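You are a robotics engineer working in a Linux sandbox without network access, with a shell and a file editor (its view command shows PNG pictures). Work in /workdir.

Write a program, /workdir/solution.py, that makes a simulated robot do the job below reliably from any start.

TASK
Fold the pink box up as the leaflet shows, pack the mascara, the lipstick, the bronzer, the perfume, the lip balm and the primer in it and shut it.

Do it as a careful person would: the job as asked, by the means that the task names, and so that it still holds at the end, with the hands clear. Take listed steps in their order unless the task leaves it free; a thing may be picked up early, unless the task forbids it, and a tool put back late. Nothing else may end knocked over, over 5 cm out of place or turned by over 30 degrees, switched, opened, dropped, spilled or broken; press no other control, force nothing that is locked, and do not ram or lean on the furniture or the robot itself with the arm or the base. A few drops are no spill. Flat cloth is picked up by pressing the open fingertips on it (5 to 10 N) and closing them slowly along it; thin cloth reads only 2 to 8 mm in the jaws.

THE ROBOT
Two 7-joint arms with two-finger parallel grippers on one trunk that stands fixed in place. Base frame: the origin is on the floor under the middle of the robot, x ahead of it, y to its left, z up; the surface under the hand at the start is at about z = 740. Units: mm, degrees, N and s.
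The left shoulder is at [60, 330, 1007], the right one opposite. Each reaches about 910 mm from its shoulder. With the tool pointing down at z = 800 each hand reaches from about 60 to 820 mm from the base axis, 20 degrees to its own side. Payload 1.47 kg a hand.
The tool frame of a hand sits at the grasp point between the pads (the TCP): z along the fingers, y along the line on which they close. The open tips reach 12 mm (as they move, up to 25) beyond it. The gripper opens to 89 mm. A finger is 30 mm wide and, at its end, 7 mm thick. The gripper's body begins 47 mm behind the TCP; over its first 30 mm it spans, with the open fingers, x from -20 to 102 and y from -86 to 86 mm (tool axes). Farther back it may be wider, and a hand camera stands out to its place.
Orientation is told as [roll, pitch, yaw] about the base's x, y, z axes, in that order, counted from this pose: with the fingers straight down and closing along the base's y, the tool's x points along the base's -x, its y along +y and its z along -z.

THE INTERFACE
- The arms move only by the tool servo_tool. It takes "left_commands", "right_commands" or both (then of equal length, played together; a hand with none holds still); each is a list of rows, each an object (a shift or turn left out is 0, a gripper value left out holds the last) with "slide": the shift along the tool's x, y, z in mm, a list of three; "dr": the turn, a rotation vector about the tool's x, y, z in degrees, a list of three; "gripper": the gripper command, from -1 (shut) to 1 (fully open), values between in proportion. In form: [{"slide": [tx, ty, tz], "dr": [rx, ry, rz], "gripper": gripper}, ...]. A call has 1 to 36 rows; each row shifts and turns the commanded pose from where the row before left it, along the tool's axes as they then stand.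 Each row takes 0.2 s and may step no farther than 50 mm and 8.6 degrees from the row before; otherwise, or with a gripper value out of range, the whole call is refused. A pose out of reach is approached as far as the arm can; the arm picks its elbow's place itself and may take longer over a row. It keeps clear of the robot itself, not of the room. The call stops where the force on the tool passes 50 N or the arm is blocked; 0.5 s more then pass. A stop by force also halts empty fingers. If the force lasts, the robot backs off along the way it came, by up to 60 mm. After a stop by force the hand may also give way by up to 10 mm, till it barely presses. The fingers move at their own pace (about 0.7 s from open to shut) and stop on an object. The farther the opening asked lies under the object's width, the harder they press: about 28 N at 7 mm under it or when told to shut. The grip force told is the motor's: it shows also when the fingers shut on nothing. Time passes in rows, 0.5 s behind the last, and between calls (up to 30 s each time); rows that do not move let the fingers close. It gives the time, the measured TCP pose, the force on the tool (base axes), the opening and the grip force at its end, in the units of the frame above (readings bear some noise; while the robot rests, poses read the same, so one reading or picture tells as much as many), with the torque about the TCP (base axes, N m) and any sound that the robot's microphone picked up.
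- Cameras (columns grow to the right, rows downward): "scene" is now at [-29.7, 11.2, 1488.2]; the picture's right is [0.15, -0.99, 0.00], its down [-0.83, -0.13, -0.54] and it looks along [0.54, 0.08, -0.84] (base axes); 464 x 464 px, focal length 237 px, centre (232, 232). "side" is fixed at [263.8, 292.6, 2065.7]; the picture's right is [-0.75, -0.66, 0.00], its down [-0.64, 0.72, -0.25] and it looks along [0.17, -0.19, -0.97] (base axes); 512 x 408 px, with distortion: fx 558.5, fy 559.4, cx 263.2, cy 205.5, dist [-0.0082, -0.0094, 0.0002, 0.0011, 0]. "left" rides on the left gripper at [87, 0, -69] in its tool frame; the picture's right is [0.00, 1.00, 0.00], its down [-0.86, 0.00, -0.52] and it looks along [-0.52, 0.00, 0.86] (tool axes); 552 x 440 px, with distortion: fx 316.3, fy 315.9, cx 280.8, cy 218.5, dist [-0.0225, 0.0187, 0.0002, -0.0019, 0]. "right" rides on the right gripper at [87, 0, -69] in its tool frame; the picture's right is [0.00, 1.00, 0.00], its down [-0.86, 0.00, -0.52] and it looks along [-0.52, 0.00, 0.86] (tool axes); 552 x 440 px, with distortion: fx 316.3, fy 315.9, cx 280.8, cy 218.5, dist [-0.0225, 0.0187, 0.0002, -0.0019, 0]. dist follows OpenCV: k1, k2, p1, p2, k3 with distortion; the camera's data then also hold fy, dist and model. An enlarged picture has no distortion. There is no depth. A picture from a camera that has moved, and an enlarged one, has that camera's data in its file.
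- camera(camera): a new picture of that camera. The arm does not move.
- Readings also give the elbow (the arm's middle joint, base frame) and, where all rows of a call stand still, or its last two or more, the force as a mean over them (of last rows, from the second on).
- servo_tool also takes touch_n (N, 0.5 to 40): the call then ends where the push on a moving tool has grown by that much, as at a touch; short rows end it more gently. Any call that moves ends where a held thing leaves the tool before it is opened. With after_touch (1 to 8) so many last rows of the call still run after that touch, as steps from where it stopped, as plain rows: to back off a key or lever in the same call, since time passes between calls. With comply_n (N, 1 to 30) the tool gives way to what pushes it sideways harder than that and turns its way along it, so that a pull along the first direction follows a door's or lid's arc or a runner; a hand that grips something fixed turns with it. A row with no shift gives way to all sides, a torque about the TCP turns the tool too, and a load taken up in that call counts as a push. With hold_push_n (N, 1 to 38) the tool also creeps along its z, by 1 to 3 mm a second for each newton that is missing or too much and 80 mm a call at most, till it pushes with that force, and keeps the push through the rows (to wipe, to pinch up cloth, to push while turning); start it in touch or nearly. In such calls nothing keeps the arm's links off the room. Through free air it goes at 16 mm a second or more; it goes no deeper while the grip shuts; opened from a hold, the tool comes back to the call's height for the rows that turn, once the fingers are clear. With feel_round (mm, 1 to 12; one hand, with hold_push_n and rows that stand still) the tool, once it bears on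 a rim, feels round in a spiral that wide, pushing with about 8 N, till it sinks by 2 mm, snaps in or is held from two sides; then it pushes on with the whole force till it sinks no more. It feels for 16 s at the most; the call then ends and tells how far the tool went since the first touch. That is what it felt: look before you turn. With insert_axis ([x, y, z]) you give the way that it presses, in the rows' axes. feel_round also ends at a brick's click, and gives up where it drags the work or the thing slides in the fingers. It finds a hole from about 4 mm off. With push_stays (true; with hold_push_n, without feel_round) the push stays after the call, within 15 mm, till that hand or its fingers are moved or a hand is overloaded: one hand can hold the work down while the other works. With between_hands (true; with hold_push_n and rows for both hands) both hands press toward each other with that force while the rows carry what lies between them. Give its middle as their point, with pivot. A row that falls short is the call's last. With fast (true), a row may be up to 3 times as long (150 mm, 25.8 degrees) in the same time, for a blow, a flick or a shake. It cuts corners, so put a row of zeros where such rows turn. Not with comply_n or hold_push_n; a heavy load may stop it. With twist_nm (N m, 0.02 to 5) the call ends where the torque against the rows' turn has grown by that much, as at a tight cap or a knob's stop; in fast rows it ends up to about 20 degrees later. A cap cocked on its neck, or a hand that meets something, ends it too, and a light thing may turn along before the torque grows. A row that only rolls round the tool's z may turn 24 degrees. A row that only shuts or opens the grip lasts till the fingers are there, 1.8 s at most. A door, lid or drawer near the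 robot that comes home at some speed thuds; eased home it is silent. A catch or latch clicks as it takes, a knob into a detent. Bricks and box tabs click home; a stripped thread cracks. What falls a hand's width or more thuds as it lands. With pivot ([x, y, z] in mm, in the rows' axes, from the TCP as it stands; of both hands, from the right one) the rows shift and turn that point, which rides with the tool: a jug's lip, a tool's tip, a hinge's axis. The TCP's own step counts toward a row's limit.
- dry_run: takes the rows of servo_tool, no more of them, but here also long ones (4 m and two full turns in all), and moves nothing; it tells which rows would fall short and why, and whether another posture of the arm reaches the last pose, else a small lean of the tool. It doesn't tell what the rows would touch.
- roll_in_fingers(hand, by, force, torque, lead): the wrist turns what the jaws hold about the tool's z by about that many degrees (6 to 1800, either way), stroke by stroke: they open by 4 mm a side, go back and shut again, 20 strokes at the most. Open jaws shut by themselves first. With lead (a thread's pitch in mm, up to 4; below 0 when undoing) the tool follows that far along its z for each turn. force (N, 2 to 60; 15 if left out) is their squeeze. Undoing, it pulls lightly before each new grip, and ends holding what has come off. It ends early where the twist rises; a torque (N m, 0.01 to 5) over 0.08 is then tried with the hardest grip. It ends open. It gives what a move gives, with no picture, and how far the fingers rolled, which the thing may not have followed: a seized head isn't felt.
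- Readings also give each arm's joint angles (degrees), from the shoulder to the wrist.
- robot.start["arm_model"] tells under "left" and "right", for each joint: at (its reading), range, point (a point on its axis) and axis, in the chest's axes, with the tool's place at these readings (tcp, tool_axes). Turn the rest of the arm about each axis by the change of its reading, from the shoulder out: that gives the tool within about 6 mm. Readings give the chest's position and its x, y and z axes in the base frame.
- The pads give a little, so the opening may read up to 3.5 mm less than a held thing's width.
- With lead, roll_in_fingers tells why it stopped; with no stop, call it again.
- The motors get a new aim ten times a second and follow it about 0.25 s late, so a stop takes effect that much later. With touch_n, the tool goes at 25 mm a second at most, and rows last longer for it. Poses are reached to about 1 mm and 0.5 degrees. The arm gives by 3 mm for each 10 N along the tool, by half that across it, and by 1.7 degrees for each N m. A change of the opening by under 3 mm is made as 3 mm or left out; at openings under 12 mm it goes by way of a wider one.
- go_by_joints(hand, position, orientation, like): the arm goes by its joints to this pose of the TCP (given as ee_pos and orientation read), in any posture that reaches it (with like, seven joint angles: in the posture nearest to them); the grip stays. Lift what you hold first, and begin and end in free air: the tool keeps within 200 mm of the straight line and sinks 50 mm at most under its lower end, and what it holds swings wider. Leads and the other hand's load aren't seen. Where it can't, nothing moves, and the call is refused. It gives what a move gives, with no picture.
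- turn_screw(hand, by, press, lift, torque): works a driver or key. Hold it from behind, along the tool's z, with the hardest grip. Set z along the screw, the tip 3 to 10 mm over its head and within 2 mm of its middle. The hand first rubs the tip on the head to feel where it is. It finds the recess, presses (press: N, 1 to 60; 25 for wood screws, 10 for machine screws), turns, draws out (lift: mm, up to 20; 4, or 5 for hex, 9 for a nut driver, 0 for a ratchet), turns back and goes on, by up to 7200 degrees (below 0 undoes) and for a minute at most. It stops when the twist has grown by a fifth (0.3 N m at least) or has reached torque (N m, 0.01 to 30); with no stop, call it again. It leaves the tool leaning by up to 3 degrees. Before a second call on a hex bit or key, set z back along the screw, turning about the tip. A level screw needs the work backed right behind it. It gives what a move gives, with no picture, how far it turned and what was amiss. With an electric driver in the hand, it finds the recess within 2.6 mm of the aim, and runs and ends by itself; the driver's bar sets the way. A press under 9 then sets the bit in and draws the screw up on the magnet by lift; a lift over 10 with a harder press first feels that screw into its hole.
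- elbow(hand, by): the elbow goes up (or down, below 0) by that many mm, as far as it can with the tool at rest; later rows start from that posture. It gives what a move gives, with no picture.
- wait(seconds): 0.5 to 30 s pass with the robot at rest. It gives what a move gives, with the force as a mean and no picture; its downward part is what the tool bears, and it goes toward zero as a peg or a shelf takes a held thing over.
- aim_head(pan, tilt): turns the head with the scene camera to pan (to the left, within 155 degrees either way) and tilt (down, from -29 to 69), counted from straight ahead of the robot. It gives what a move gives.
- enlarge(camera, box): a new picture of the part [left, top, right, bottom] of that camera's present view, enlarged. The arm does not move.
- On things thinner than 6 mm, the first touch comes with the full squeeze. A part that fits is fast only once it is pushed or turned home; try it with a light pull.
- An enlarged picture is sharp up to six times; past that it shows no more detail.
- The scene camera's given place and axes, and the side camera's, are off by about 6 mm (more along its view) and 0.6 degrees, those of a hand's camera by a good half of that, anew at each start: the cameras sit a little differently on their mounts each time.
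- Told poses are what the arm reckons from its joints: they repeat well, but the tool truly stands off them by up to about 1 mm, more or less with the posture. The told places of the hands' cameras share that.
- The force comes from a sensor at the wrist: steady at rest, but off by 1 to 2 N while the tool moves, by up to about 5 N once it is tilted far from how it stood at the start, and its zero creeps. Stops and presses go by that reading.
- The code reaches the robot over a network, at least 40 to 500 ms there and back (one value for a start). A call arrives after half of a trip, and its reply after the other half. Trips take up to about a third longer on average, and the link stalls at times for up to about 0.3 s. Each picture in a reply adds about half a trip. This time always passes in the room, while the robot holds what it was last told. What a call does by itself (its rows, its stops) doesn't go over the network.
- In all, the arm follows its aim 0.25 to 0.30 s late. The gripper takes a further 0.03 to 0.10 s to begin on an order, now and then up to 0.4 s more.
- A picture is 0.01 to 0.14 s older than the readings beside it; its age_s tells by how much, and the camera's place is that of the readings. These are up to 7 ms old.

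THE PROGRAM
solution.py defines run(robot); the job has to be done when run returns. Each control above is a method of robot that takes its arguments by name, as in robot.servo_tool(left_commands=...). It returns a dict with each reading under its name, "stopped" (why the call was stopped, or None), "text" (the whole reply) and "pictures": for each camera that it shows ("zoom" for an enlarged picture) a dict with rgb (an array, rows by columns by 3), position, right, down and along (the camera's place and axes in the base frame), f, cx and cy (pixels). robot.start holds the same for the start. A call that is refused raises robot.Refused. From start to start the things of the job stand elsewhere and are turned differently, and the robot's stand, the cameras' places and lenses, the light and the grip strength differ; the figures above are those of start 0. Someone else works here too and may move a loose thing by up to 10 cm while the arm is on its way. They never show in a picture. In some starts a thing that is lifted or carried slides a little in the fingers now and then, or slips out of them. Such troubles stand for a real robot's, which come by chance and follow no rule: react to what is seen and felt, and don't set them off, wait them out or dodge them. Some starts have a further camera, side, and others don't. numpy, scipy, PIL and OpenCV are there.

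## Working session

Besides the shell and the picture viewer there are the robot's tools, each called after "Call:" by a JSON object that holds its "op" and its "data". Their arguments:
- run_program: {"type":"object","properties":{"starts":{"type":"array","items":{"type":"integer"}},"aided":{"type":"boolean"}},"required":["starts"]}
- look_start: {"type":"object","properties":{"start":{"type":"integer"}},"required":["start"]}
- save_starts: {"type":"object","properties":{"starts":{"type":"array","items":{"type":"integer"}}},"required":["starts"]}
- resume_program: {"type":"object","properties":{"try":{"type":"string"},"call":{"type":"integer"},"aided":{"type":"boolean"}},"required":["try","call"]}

Start 0 reads:
clock: 0.0
left_ee_pos: [444.5, 130.2, 1024.6]
left_orientation: [0.1, 0.0, 0.1]
left_wrist_force: [0.0, 0.0, 0.0]
left_moment: [0.0, 0.0, 0.0]
left_grip_width: 88.8
left_gripper_force: 0.0
left_joint angles: [49.0, -9.2, -20.0, 116.8, -3.3, 72.0, -149.7]
left_elbow: [75.0, 340.1, 1304.0]
right_ee_pos: [406.7, -220.1, 1037.7]
right_orientation: [0.0, 0.0, 0.1]
right_wrist_force: [0.0, 0.0, 0.0]
right_moment: [0.0, 0.0, 0.0]
right_grip_width: 88.8
right_gripper_force: 0.1
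right_joint angles: [20.2, -22.4, -2.2, 127.3, -0.9, 75.1, -161.7]
right_elbow: [0.9, -354.1, 1298.0]
chest position: [-0.0, 0.1, 1007.2]
chest axes: [[1.0, 0.0, 0.0], [0.0, 1.0, 0.0], [0.0, 0.0, 1.0]]
head pan, tilt: [8.8, 57.0]
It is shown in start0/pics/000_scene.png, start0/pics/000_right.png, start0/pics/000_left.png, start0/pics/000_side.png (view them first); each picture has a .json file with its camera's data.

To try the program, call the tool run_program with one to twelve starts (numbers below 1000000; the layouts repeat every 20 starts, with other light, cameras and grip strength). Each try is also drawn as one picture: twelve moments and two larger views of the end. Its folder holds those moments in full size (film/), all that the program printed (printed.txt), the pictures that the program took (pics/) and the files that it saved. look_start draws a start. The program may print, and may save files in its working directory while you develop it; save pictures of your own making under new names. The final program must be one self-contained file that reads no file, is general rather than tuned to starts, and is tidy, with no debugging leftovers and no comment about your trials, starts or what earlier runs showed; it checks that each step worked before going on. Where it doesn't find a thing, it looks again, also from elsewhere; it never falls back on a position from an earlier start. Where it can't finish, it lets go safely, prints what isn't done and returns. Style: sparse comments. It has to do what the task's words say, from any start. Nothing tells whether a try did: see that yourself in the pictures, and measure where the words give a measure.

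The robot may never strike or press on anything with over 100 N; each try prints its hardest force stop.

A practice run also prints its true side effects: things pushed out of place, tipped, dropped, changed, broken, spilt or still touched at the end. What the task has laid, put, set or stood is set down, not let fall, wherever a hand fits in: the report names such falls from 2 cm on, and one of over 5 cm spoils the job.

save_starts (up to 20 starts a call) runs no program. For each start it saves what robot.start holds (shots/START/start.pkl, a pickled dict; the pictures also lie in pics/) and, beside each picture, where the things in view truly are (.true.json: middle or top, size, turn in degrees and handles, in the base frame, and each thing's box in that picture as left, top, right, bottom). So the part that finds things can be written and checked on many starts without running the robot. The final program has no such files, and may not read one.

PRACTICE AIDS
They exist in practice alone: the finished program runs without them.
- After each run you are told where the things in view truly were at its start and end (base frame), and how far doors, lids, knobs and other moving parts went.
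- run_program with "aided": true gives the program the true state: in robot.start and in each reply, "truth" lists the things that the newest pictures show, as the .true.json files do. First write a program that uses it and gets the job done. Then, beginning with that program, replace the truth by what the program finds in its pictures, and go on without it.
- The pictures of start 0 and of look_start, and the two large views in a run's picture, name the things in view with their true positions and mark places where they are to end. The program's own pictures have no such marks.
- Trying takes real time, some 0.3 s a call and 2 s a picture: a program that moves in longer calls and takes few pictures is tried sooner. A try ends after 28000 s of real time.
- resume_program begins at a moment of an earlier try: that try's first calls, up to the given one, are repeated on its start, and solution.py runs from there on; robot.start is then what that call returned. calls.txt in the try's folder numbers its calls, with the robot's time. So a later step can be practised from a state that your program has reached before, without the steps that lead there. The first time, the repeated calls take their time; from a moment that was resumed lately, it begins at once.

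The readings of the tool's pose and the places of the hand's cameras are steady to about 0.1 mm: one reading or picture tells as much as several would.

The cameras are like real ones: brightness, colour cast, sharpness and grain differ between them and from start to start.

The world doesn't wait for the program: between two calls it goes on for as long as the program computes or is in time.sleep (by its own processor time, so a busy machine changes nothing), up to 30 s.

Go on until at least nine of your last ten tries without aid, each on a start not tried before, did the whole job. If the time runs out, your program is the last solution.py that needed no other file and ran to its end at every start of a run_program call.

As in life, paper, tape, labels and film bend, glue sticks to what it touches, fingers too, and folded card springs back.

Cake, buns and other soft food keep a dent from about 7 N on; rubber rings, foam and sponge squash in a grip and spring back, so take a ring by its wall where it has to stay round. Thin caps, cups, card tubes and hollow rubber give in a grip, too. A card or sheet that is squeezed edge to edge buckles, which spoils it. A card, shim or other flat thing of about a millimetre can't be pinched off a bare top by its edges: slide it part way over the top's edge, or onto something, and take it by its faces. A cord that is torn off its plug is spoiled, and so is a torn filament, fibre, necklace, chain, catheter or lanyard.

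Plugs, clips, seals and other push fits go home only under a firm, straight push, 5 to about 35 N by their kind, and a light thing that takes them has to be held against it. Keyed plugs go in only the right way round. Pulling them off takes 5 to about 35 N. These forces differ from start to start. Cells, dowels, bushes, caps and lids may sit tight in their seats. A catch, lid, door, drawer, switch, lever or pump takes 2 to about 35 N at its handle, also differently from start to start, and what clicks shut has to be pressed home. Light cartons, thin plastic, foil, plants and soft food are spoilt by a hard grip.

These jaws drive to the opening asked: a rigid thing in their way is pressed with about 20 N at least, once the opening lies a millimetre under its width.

```bash
cd /workdir; ls -laR . | head -50; cat start0/pics/*.json; nproc; free -g; python3 -c "import numpy, scipy, cv2, PIL; print(numpy.__version__, scipy.__version__, cv2.__version__, PIL.__version__)"; python3 --version
```

```text
.:
total 16
drwxr-xr-x  4 agent agent 4096 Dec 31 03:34 .
drwxr-xr-x 22 root  root  4096 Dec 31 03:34 ..
drwxr-xr-x  2 agent agent 4096 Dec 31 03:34 pics
drwxr-xr-x  3 agent agent 4096 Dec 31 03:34 start0

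./pics:
total 8
drwxr-xr-x 2 agent agent 4096 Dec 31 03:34 .
drwxr-xr-x 4 agent agent 4096 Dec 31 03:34 ..

./start0:
total 12
drwxr-xr-x 3 agent agent 4096 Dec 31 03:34 .
drwxr-xr-x 4 agent agent 4096 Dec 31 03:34 ..
drwxr-xr-x 2 agent agent 4096 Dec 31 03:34 pics

./start0/pics:
total 1156
drwxr-xr-x 2 agent agent   4096 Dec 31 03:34 .
drwxr-xr-x 3 agent agent   4096 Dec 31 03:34 ..
-rw-r--r-- 1 agent agent    272 Jan  1  1970 000_left.json
-rw-r--r-- 1 agent agent 312080 Jan  1  1970 000_left.png
-rw-r--r-- 1 agent agent    273 Jan  1  1970 000_right.json
-rw-r--r-- 1 agent agent 261634 Jan  1  1970 000_right.png
-rw-r--r-- 1 agent agent    191 Jan  1  1970 000_scene.json
-rw-r--r-- 1 agent agent 310280 Jan  1  1970 000_scene.png
-rw-r--r-- 1 agent agent    273 Jan  1  1970 000_side.json
-rw-r--r-- 1 agent agent 266712 Jan  1  1970 000_side.png
{"position": [358.7, 130.3, 1094.7], "right": [-0.0025, 1.0, 0.0016], "down": [0.8564, 0.0013, 0.5162], "along": [0.5162, 0.0027, -0.8564], "f": 316.3, "cx": 280.8, "cy": 218.5, "fy": 315.9, "dist": [-0.0225, 0.0187, 0.0002, -0.0019, 0], "model": "radial", "age_s": 0.089}{"position": [319.8, -220.2, 1107.1], "right": [-0.0025, 1.0, 0.0006], "down": [0.8563, 0.0018, 0.5164], "along": [0.5164, 0.0017, -0.8563], "f": 316.3, "cx": 280.8, "cy": 218.5, "fy": 315.9, "dist": [-0.0225, 0.0187, 0.0002, -0.0019, 0], "model": "radial", "age_s": 0.105}{"position": [-29.7, 11.2, 1488.2], "right": [0.1537, -0.9881, 0.0], "down": [-0.829, -0.129, -0.5441], "along": [0.5376, 0.0837, -0.839], "f": 236.7, "cx": 232.0, "cy": 232.0, "age_s": 0.09}{"position": [263.8, 292.6, 2065.7], "right": [-0.7487, -0.6629, 0.0], "down": [-0.6417, 0.7247, -0.251], "along": [0.1664, -0.1879, -0.968], "f": 558.5, "cx": 263.2, "cy": 205.5, "fy": 559.4, "dist": [-0.0082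, -0.0094, 0.0002, 0.0011, 0], "model": "radial", "age_s": 0.11}2
               total        used        free      shared  buff/cache   available
Mem:               3           0           3           0           0           3
Swap:              0           0           0
2.3.5 1.16.1 4.12.0 12.3.0
Python 3.13.15
```

View /workdir/start0/pics/000_scene.png

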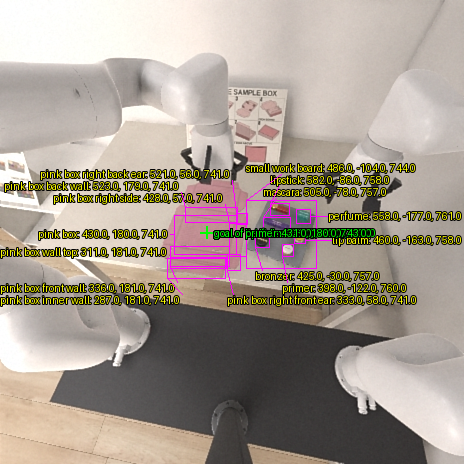

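View /workdir/start0/pics/000_right.png

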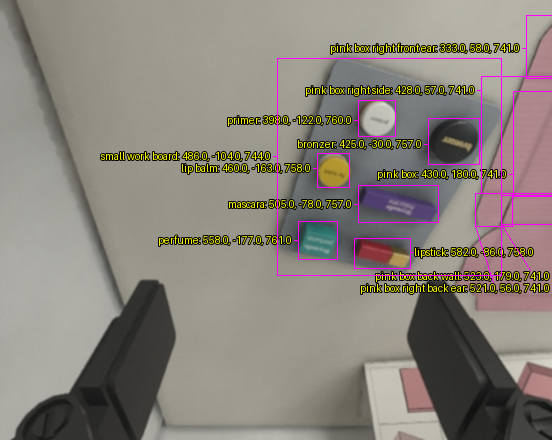

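View /workdir/start0/pics/000_left.png

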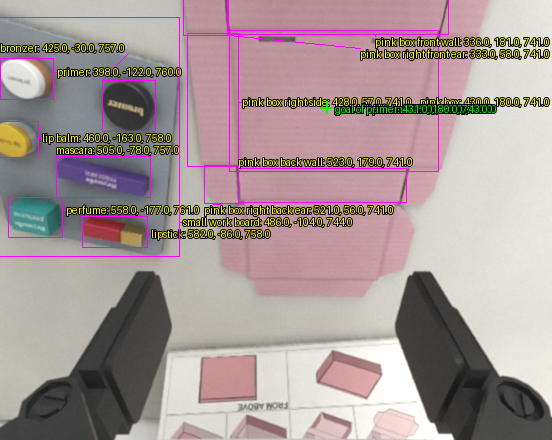

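View /workdir/start0/pics/000_side.png

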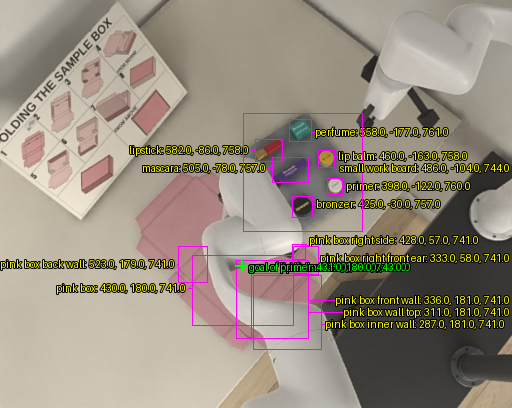

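Call:
{"op": "save_starts", "data": {"starts": [0,1,2,3,4,5,6,7,8,9,10,11,12,13,14,15,16,17,18,19]}}

```text
shots/0: start.pkl, pics/000_scene.true.json, pics/000_right.true.json, pics/000_left.true.json, pics/000_side.true.json
shots/1: start.pkl, pics/000_scene.true.json, pics/000_right.true.json, pics/000_left.true.json, pics/000_side.true.json
shots/2: start.pkl, pics/000_scene.true.json, pics/000_right.true.json, pics/000_left.true.json, pics/000_side.true.json
shots/3: start.pkl, pics/000_scene.true.json, pics/000_right.true.json, pics/000_left.true.json, pics/000_side.true.json
shots/4: start.pkl, pics/000_scene.true.json, pics/000_right.true.json, pics/000_left.true.json, pics/000_side.true.json
shots/5: start.pkl, pics/000_scene.true.json, pics/000_right.true.json, pics/000_left.true.json, pics/000_side.true.json
shots/6: start.pkl, pics/000_scene.true.json, pics/000_right.true.json, pics/000_left.true.json, pics/000_side.true.json
shots/7: start.pkl, pics/000_scene.true.json, pics/000_right.true.json, pics/000_left.true.json, pics/000_side.true.json
shots/8: start.pkl, pics/000_scene.true.json, pics/000_right.true.json, pics/000_left.true.json, pics/000_side.true.json
shots/9: start.pkl, pics/000_scene.true.json, pics/000_right.true.json, pics/000_left.true.json, pics/000_side.true.json
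shots/10: start.pkl, pics/000_scene.true.json, pics/000_right.true.json, pics/000_left.true.json, pics/000_side.true.json
shots/11: start.pkl, pics/000_scene.true.json, pics/000_right.true.json, pics/000_left.true.json, pics/000_side.true.json
shots/12: start.pkl, pics/000_scene.true.json, pics/000_right.true.json, pics/000_left.true.json, pics/000_side.true.json
shots/13: start.pkl, pics/000_scene.true.json, pics/000_right.true.json, pics/000_left.true.json, pics/000_side.true.json
shots/14: start.pkl, pics/000_scene.true.json, pics/000_right.true.json, pics/000_left.true.json, pics/000_side.true.json
shots/15: start.pkl, pics/000_scene.true.json, pics/000_right.true.json, pics/000_left.true.json, pics/000_side.true.json
shots/16: start.pkl, pics/000_scene.true.json, pics/000_right.true.json, pics/000_left.true.json, pics/000_side.true.json
shots/17: start.pkl, pics/000_scene.true.json, pics/000_right.true.json, pics/000_left.true.json, pics/000_side.true.json
shots/18: start.pkl, pics/000_scene.true.json, pics/000_right.true.json, pics/000_left.true.json, pics/000_side.true.json
shots/19: start.pkl, pics/000_scene.true.json, pics/000_right.true.json, pics/000_left.true.json, pics/000_side.true.json
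```

```bash
cd /workdir; cat > solution.py <<'EOF'
import numpy as np, pickle
from PIL import Image
def run(robot):
    s = robot.start
    print({k:v for k,v in s.items() if k not in ('pictures',)})
    r = robot.servo_tool(left_commands=[{"slide":[0,45,0]}]*6)
    print(r['text'])
    print(r.keys())
    r = robot.enlarge(camera='scene', box=[200,80,300,180])
    print(r['text'])
    r = robot.enlarge(camera='side', box=[0,0,220,220])
    r = robot.enlarge(camera='scene', box=[140,160,270,290])
    r = robot.enlarge(camera='side', box=[120,160,360,400])
EOF
```

```text
(no output)
```

Call:
{"op": "run_program", "data": {"starts": [0], "aided": true}}

```text
start 0: the program ran to its end; ended at 2 s after 5 calls; force stops 0; side effects: none; picture: runs/002_start0/film.png
truly, at the start (base frame, mm): pink box middle [430.0, 180.0, 741.0], turned -91.0 degrees; mascara middle [505.0, -78.0, 757.0], turned -105.0 degrees; pink box inside top [431.0, 180.0, 743.0], turned -91.0 degrees; lipstick middle [582.0, -86.0, 758.0], turned -105.0 degrees; bronzer middle [425.0, -30.0, 757.0], turned -105.0 degrees; perfume middle [558.0, -177.0, 761.0], turned -105.0 degrees; lip balm middle [460.0, -163.0, 758.0], turned -105.0 degrees; primer middle [398.0, -122.0, 760.0], turned -105.0 degrees; pink box right side middle [428.0, 57.0, 741.0], turned to 0.0 degrees (shut 90.0, open 0.0); pink box back wall middle [523.0, 179.0, 741.0], turned to -0.0 degrees (shut 90.0, open 0.0); pink box right back ear middle [521.0, 56.0, 741.0], turned to 0.0 degrees (shut 90.0, open 0.0); pink box front wall middle [336.0, 181.0, 741.0], turned to -0.0 degrees (shut 90.0, open 0.0); pink box right front ear middle [333.0, 58.0, 741.0], turned to 0.0 degrees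 (shut 90.0, open 0.0); pink box wall top middle [311.0, 181.0, 741.0], turned to -0.0 degrees (shut 90.0, open 0.0); small work board middle [486.0, -104.0, 744.0], turned -105.0 degrees; pink box inner wall middle [287.0, 181.0, 741.0], turned to -0.0 degrees (shut 90.0, open 0.0)
truly, at the end (base frame, mm): pink box middle [430.0, 180.0, 741.0], turned -91.0 degrees; mascara middle [505.0, -78.0, 757.0], turned -105.0 degrees; pink box inside top [431.0, 180.0, 743.0], turned -91.0 degrees; lipstick middle [582.0, -86.0, 758.0], turned -105.0 degrees; bronzer middle [425.0, -30.0, 757.0], turned -105.0 degrees; perfume middle [558.0, -177.0, 761.0], turned -105.0 degrees; lip balm middle [460.0, -163.0, 758.0], turned -105.0 degrees; primer middle [398.0, -122.0, 760.0], turned -105.0 degrees; pink box left side middle [431.0, 303.0, 741.0], turned to 0.0 degrees (shut 90.0, open 0.0); pink box left back ear middle [523.0, 302.0, 741.0], turned to 0.0 degrees (shut 90.0, open 0.0); pink box left front ear middle [335.0, 304.0, 741.0], turned to 0.0 degrees (shut 90.0, open 0.0); small work board middle [486.0, -104.0, 744.0], turned -105.0 degrees; pink box left lid wing middle [615.0, 291.0, 741.0], turned to 0.0 degrees (shut 90.0, open 0.0); pink box back wall middle [523.0, 179.0, 741.0], turned to -0.0 degrees (shut 90.0, open 0.0); pink box front wall middle [336.0, 181.0, 741.0], turned to -0.0 degrees (shut 90.0, open 0.0); pink box wall top middle [311.0, 181.0, 741.0], turned to -0.0 degrees (shut 90.0, open 0.0)
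truly, parts that move: pink box right side turns from 90 (shut) to 0 (open) degrees: 0 at the start, 0 to 0 on the way, 0 at the end; pink box back wall turns from 90 (shut) to 0 (open) degrees: -0 at the start, -0 to -0 on the way, -0 at the end; pink box right back ear turns from 90 (shut) to 0 (open) degrees: 0 at the start, 0 to 0 on the way, 0 at the end; pink box front wall turns from 90 (shut) to 0 (open) degrees: -0 at the start, -0 to -0 on the way, -0 at the end; pink box right front ear turns from 90 (shut) to 0 (open) degrees: 0 at the start, 0 to 0 on the way, 0 at the end; pink box wall top turns from 90 (shut) to 0 (open) degrees: -0 at the start, -0 to -0 on the way, -0 at the end; pink box inner wall turns from 90 (shut) to 0 (open) degrees: -0 at the start, -0 to -0 on the way, -0 at the end; pink box left side turns from 90 (shut) to 0 (open) degrees: 0 at the start, 0 to 0 on the way, 0 at the end
29.3, 365.3, 289.2], [74.8, 340.4, 297.1], [379.1, 168.2, 264.4], [379.1, 168.2, 264.4], [444.7, 130.1, 167.3]], 'axis': [[0.0, 0.0, -1.0], [0.7546, 0.6562, 0.0], [0.1049, -0.1206, -0.9871], [0.4872, 0.8716, -0.0547], [-0.8214, 0.4786, 0.3103], [0.5036, 0.8639, 0.0006], [0.0006, -0.001, 1.0]], 'slides': [False, False, False, False, False, False, False], 'tcp': [444.6, 130.2, 17.5], 'tool_axes': [[-1.0, -0.0011, 0.0006], [-0.0011, 1.0, 0.001], [-0.0006, 0.001, -1.0]]}, 'right': {'at': [20.2, -22.42, -2.21, 127.35, -0.86, 75.08, -161.69], 'range': [[-175.0, 175.0], [-116.0, 118.0], [-175.0, 175.0], [-3.0, 181.0], [-175.0, 175.0], [-95.0, 178.0], [-175.0, 175.0]], 'point': [[60.0, -330.0, 0.0], [60.0, -330.0, 0.0], [-44.9, -368.6, 270.8], [1.3, -353.7, 290.9], [334.7, -244.2, 277.5], [334.7, -244.2, 277.5], [406.8, -220.3, 180.4]], 'axis': [[0.0, 0.0, 1.0], [-0.3453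, 0.9385, 0.0], [-0.358, -0.1317, 0.9244], [-0.3116, 0.9501, 0.0147], [0.9169, 0.3047, -0.2577], [-0.3153, 0.949, 0.0002], [-0.0004, 0.0, -1.0]], 'slides': [False, False, False, False, False, False, False], 'tcp': [406.7, -220.2, 30.6], 'tool_axes': [[-1.0, -0.0012, 0.0004], [-0.0012, 1.0, 0.0], [-0.0004, 0.0, -1.0]]}}}
clock: 1.8
left_ee_pos: [444.1, 399.8, 1024.6]
left_orientation: [-0.1, 0.1, 0.0]
left_wrist_force: [0.5, -0.1, 0.3]
left_moment: [0.0, 0.06, 0.02]
left_grip_width: 88.8
left_gripper_force: 0.1
left_joint angles: [40.2, -24.2, -42.7, 124.2, -16.7, 74.8, -175.5]
left_elbow: [18.0, 412.0, 1290.0]
right_ee_pos: [406.8, -220.3, 1037.7]
right_orientation: [0.0, 0.0, 0.1]
right_wrist_force: [-0.2, 0.1, 0.0]
right_moment: [-0.02, -0.03, 0.01]
right_grip_width: 88.8
right_gripper_force: 0.1
right_joint angles: [20.2, -22.4, -2.2, 127.4, -0.9, 75.1, -161.7]
right_elbow: [0.9, -354.1, 1298.0]
left joints allow a turn about the tool's z of: [40.0, -360.0]
chest position: [-0.0, -0.0, 1007.2]
chest axes: [[1.0, 0.0001, 0.0], [-0.0001, 1.0, 0.0001], [0.0, -0.0001, 1.0]]
head pan, tilt: [8.8, 57.0]
dict_keys(['stopped', 'text', 'clock', 'left_ee_pos', 'left_orientation', 'left_wrist_force', 'left_moment', 'left_grip_width', 'left_gripper_force', 'left_joint angles', 'left_elbow', 'right_ee_pos', 'right_orientation', 'right_wrist_force', 'right_moment', 'right_grip_width', 'right_gripper_force', 'right_joint angles', 'right_elbow', "left joints allow a turn about the tool's z of", 'chest position', 'chest axes', 'head pan, tilt', 'truth', 'pictures'])
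4.64 times; it has an f, cx and cy of its own
```

```bash
cd /workdir; ls -R runs | head -80; cat runs/002_start0/calls.txt; cat shots/0/pics/000_scene.true.json; echo; head -c 6000 runs/002_start0/printed.txt
```

```text
runs:
002_start0

runs/002_start0:
calls.txt
film
film.png
pics
printed.txt
solution.py

runs/002_start0/film:
00_0s.png
01_0s.png
02_0s.png
03_0s.png
04_0s.png
05_0s.png
06_2s.png
07_2s.png
08_2s.png
09_2s.png
10_2s.png
11_2s.png

runs/002_start0/pics:
000_left.json
000_left.png
000_right.json
000_right.png
000_scene.json
000_scene.png
000_side.json
000_side.png
002_zoom.json
002_zoom.png
003_zoom.json
003_zoom.png
004_zoom.json
004_zoom.png
005_zoom.json
005_zoom.png
1 1.8 s servo_tool
2 1.9 s enlarge
3 2.0 s enlarge
4 2.0 s enlarge
5 2.1 s enlarge
{"time_s": 0.0, "things": [{"name": "pink box", "centre": [430.0, 180.0, 741.0], "size": [203.0, 143.0, 3.0], "yaw": -91.0, "tilt": 0, "foot_top_z": [740.0, 743.0], "box": [174, 215, 236, 254]}, {"name": "mascara", "centre": [505.0, -78.0, 757.0], "size": [96.0, 19.0, 19.0], "yaw": -105.0, "tilt": 0, "foot_top_z": [748.0, 767.0], "box": [263, 217, 290, 232]}, {"name": "pink box inside", "top": [431.0, 180.0, 743.0], "size": [176.0, 106.0], "yaw": -91.0}, {"name": "lipstick", "centre": [582.0, -86.0, 758.0], "size": [72.0, 20.0, 20.0], "yaw": -105.0, "tilt": 0, "foot_top_z": [748.0, 768.0], "box": [270, 203, 289, 215]}, {"name": "bronzer", "centre": [425.0, -30.0, 757.0], "size": [48.0, 48.0, 18.0], "yaw": -105.0, "tilt": 0, "foot_top_z": [748.0, 766.0], "box": [255, 234, 269, 247]}, {"name": "perfume", "centre": [558.0, -177.0, 761.0], "size": [42.0, 34.0, 26.0], "yaw": -105.0, "tilt": 0, "foot_top_z": [748.0, 774.0], "box": [296, 209, 310, 223]}, {"name": "lip balm", "centre": [460.0, -163.0, 758.0], "size":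 [36.0, 36.0, 20.0], "yaw": -105.0, "tilt": 0, "foot_top_z": [748.0, 768.0], "box": [294, 232, 305, 243]}, {"name": "primer", "centre": [398.0, -122.0, 760.0], "size": [34.0, 34.0, 24.0], "yaw": -105.0, "tilt": 0, "foot_top_z": [748.0, 772.0], "box": [282, 244, 293, 256]}, {"name": "pink box right side", "centre": [428.0, 57.0, 741.0], "moves": "turns", "axis": [-1.0, 0.01, 0.0], "pivot": [429.0, 79.0, 741.0], "now": 0.0, "shut_open": [90.0, 0.0], "box": [229, 223, 246, 256]}, {"name": "pink box back wall", "centre": [523.0, 179.0, 741.0], "moves": "turns", "axis": [-0.01, -1.0, 0.0], "pivot": [501.0, 179.0, 741.0], "now": -0.0, "shut_open": [90.0, 0.0], "box": [185, 207, 237, 222]}, {"name": "pink box right back ear", "centre": [521.0, 56.0, 741.0], "handles": [[539.0, 60.0, 741.0]], "moves": "turns", "axis": [-0.01, -1.0, 0.0], "pivot": [497.0, 56.0, 741.0], "now": 0.0, "shut_open": [90.0, 0.0], "box": [236, 213, 247, 224]}, {"name": "pink box front wall", "centre": [336.0, 181.0, 741.0], "moves": "turns", "axis": [0.01, 1.0, 0.0], "pivot": [358.0, 181.0, 741.0], "now": -0.0, "shut_open": [90.0, 0.0], "box": [170, 246, 229, 266]}, {"name": "pink box right front ear", "centre": [333.0, 58.0, 741.0], "handles": [[312.0, 62.0, 741.0]], "moves": "turns", "axis": [0.01, 1.0, 0.0], "pivot": [360.0, 57.0, 741.0], "now": 0.0, "shut_open": [90.0, 0.0], "box": [227, 254, 240, 270]}, {"name": "pink box wall top", "centre": [311.0, 181.0, 741.0], "moves": "turns", "axis": [0.01, 1.0, 0.0], "pivot": [315.0, 181.0, 741.0], "now": -0.0, "shut_open": [90.0, 0.0], "box": [170, 257, 226, 268]}, {"name": "small work board", "centre": [486.0, -104.0, 744.0], "size": [200.0, 250.0, 8.0], "yaw": -105.0, "tilt": 0, "foot_top_z": [740.0, 748.0], "box": [246, 200, 316, 268]}, {"name": "pink box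 inner wall", "centre": [287.0, 181.0, 741.0], "handles": [[274.0, 182.0, 741.0]], "moves": "turns", "axis": [0.01, 1.0, 0.0], "pivot": [308.0, 181.0, 741.0], "now": -0.0, "shut_open": [90.0, 0.0], "box": [167, 258, 225, 278]}]}
{'stopped': None, 'text': 'clock: 0.0\nleft_ee_pos: [444.5, 130.2, 1024.6]\nleft_orientation: [0.1, 0.0, 0.1]\nleft_wrist_force: [0.0, 0.0, 0.0]\nleft_moment: [0.0, 0.0, 0.0]\nleft_grip_width: 88.8\nleft_gripper_force: 0.0\nleft_joint angles: [49.0, -9.2, -20.0, 116.8, -3.3, 72.0, -149.7]\nleft_elbow: [75.0, 340.1, 1304.0]\nright_ee_pos: [406.7, -220.1, 1037.7]\nright_orientation: [0.0, 0.0, 0.1]\nright_wrist_force: [0.0, 0.0, 0.0]\nright_moment: [0.0, 0.0, 0.0]\nright_grip_width: 88.8\nright_gripper_force: 0.1\nright_joint angles: [20.2, -22.4, -2.2, 127.3, -0.9, 75.1, -161.7]\nright_elbow: [0.9, -354.1, 1298.0]\nchest position: [-0.0, 0.1, 1007.2]\nchest axes: [[1.0, 0.0, 0.0], [0.0, 1.0, 0.0], [0.0, 0.0, 1.0]]\nhead pan, tilt: [8.8, 57.0]', 'clock': 0.0, 'left_ee_pos': [444.5, 130.2, 1024.6], 'left_orientation': [0.1, 0.0, 0.1], 'left_wrist_force': [0.0, 0.0, 0.0], 'left_moment': [0.0, 0.0, 0.0], 'left_grip_width': 88.8, 'left_gripper_force': 0.0, 'left_joint angles': [49.0, -9.2, -20.0, 116.8, -3.3, 72.0, -149.7], 'left_elbow': [75.0, 340.1, 1304.0], 'right_ee_pos': [406.7, -220.1, 1037.7], 'right_orientation': [0.0, 0.0, 0.1], 'right_wrist_force': [0.0, 0.0, 0.0], 'right_moment': [0.0, 0.0, 0.0], 'right_grip_width': 88.8, 'right_gripper_force': 0.1, 'right_joint angles': [20.2, -22.4, -2.2, 127.3, -0.9, 75.1, -161.7], 'right_elbow': [0.9, -354.1, 1298.0], 'chest position': [-0.0, 0.1, 1007.2], 'chest axes': [[1.0, 0.0, 0.0], [0.0, 1.0, 0.0], [0.0, 0.0, 1.0]], 'head pan, tilt': [8.8, 57.0], 'truth': [{'name': 'pink box', 'centre': [430.0, 180.0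, 741.0], 'size': [203.0, 143.0, 3.0], 'yaw': -91.0, 'tilt': 0, 'foot_top_z': [740.0, 743.0]}, {'name': 'mascara', 'centre': [505.0, -78.0, 757.0], 'size': [96.0, 19.0, 19.0], 'yaw': -105.0, 'tilt': 0, 'foot_top_z': [748.0, 767.0]}, {'name': 'pink box inside', 'top': [431.0, 180.0, 743.0], 'size': [176.0, 106.0], 'yaw': -91.0}, {'name': 'lipstick', 'centre': [582.0, -86.0, 758.0], 'size': [72.0, 20.0, 20.0], 'yaw': -105.0, 'tilt': 0, 'foot_top_z': [748.0, 768.0]}, {'name': 'bronzer', 'centre': [425.0, -30.0, 757.0], 'size': [48.0, 48.0, 18.0], 'yaw': -105.0, 'tilt': 0, 'foot_top_z': [748.0, 766.0]}, {'name': 'perfume', 'centre': [558.0, -177.0, 761.0], 'size': [42.0, 34.0, 26.0], 'yaw': -105.0, 'tilt': 0, 'foot_top_z': [748.0, 774.0]}, {'name': 'lip balm', 'centre': [460.0, -163.0, 758.0], 'size': [36.0, 36.0, 20.0], 'yaw': -105.0, 'tilt': 0, 'foot_top_z': [748.0, 768.0]}, {'name': 'primer', 'centre': [398.0, -122.0, 760.0], 'size': [34.0, 34.0, 24.0], 'yaw': -105.0, 'tilt': 0, 'foot_top_z': [748.0, 772.0]}, {'name': 'pink box right side', 'centre': [428.0, 57.0, 741.0], 'moves': 'turns', 'axis': [-1.0, 0.01, 0.0], 'pivot': [429.0, 79.0, 741.0], 'now': 0.0, 'shut_open': [90.0, 0.0]}, {'name': 'pink box back wall', 'centre': [523.0, 179.0, 741.0], 'moves': 'turns', 'axis': [-0.01, -1.0, 0.0], 'pivot': [501.0, 179.0, 741.0], 'now': -0.0, 'shut_open': [90.0, 0.0]}, {'name': 'pink box right back ear', 'centre': [521.0, 56.0, 741.0], 'handles': [[539.0, 60.0, 741.0]], 'moves': 'turns', 'axis': [-0.01, -1.0, 0.0], 'pivot': [497.0, 56.0, 741.0], 'now': 0.0, 'shut_open': [90.0, 0.0]}, {'name': 'pink box front wall', 'centre': [336.0, 181.0, 741.0], 'moves': 'turns', 'axis': [0.01, 1.0, 0.0], 'pivot': [358.0, 181.0, 741.0], 'now': -0.0, 'shut_open': [90.0, 0.0]}, {'name': 'pink box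 right front ear', 'centre': [333.0, 58.0, 741.0], 'handles': [[312.0, 62.0, 741.0]], 'moves': 'turns', 'axis': [0.01, 1.0, 0.0], 'pivot': [360.0, 57.0, 741.0], 'now': 0.0, 'shut_open': [90.0, 0.0]}, {'name': 'pink box wall top', 'centre': [311.0, 181.0, 741.0], 'moves': 'turns', 'axis': [0.01, 1.0, 0.0], 'pivot': [315.0, 181.0, 741.0], 'now': -0.0, 'shut_open': [90.0, 0.0]}, {'name': 'small work board', 'centre': [486.0, -104.0, 744.0], 'size': [200.0, 250.0, 8.0], 'yaw': -105.0, 'tilt': 0, 'foot_top_z': [740.0, 748.0]}, {'name': 'pink box inner wall', 'centre': [287.0, 181.0, 741.0], 'handles': [[274.0, 182.0, 741.0]], 'moves': 'turns', 'axis': [0.01, 1.0, 0.0], 'pivot': [308.0, 181.0, 741.0], 'now': -0.0, 'shut_open': [90.0, 0.0]}], 'arm_model': {'left': {'at': [48.99, -9.2, -20.03, 116.76, -3.34, 71.98, -149.7], 'range': [[-175.0, 175.0], [-116.0, 118.0], [-175.0, 175.0], [-3.0, 181.0], [-175.0, 175.0], [-95.0, 178.0], [-175.0, 175.0]], 'point': [[60.0, 330.0, 0.0], [60.0, 330.0, 0.0], [29.3, 365.3, 289.2], [74.8, 340.4, 297.1], [379.1, 168.2, 264.4], [379.1, 168.2, 264.4], [444.7, 130.1, 167.3]], 'axis': [[0.0, 0.0, -1.0], [0.7546, 0.6562, 0.0], [0.1049, -0.1206, -0.9871], [0.4872, 0.8716, -0.0547], [-0.8214, 0.4786, 0.3103], [0.5036, 0.8639, 0.0006], [0.0006, -0.001, 1.0]], 'slides': [False, False, False, False, False, False, False], 'tcp': [444.6, 130.2, 17.5], 'tool_axes': [[-1.0, -0.0011, 0.0006], [-0.0011, 1.0, 0.001], [-0.0006, 0.001, -1.0]]}, 'right': {'at': [20.2, -22.42, -2.21, 127.35, -0.86, 75.08, -161.69], 'range': [[-175.0, 175.0], [-116.0, 118.0], [-175.0, 175.0], [-3.0, 181.0], [-175.0, 175.0], [-95.0, 178.0], [-175.0, 175.0]], 'point': [[60.0, -330.0, 0.0], [60.0, -330.0, 0.0], [-44.9, -368.6, 270.8], [1.3, -353.7, 290.9], [334.7, -244.2, 277.5], [334.7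, -244.2, 277.5], [406.8, -220.3, 180.4]], 'axis': [[0.0, 0.0, 1.0], [-0.3453, 0.9385, 0.0], [-0.358, -0.1317, 0.9244], [-0.3116, 0.9501, 0.0147], [0.9169, 0.3047, -0.2577], [-0.3153, 0.949, 0.0002], [-0.0004, 0.0, -1.0]], 'slides': [False, False, False, False, False, False, False], 'tcp': [406.7, -220.2, 30.6], 'tool_axes': [[-1.0, -0.0012, 0.0004], [-0.0012, 1.0, 0.0], [-0.0004, 0.0, -1.0]]}}}
clock: 1.8
left_ee_pos: [444.1, 399.8, 1024.6]
left_orientation: [-0.1, 0.1, 0.0]
left_wrist_force: [0.5, -0.1, 0.3]
left_moment: [0.0, 0.06, 0.02]
left_grip_width: 88.8
left_gripper_force: 0.1
left_joint angles: [40.2, -24.2, -42.7, 124.2, -16.7, 74.8, -175.5]
left_elbow: [18.0, 412.0, 1290.0]
right_ee_pos: [406.8, -220.3, 1037.7]
right_orientation: [0.0, 0.0, 0.1]
right_wrist_force: [-0.2, 0.1, 0.0]
right_moment: [
```

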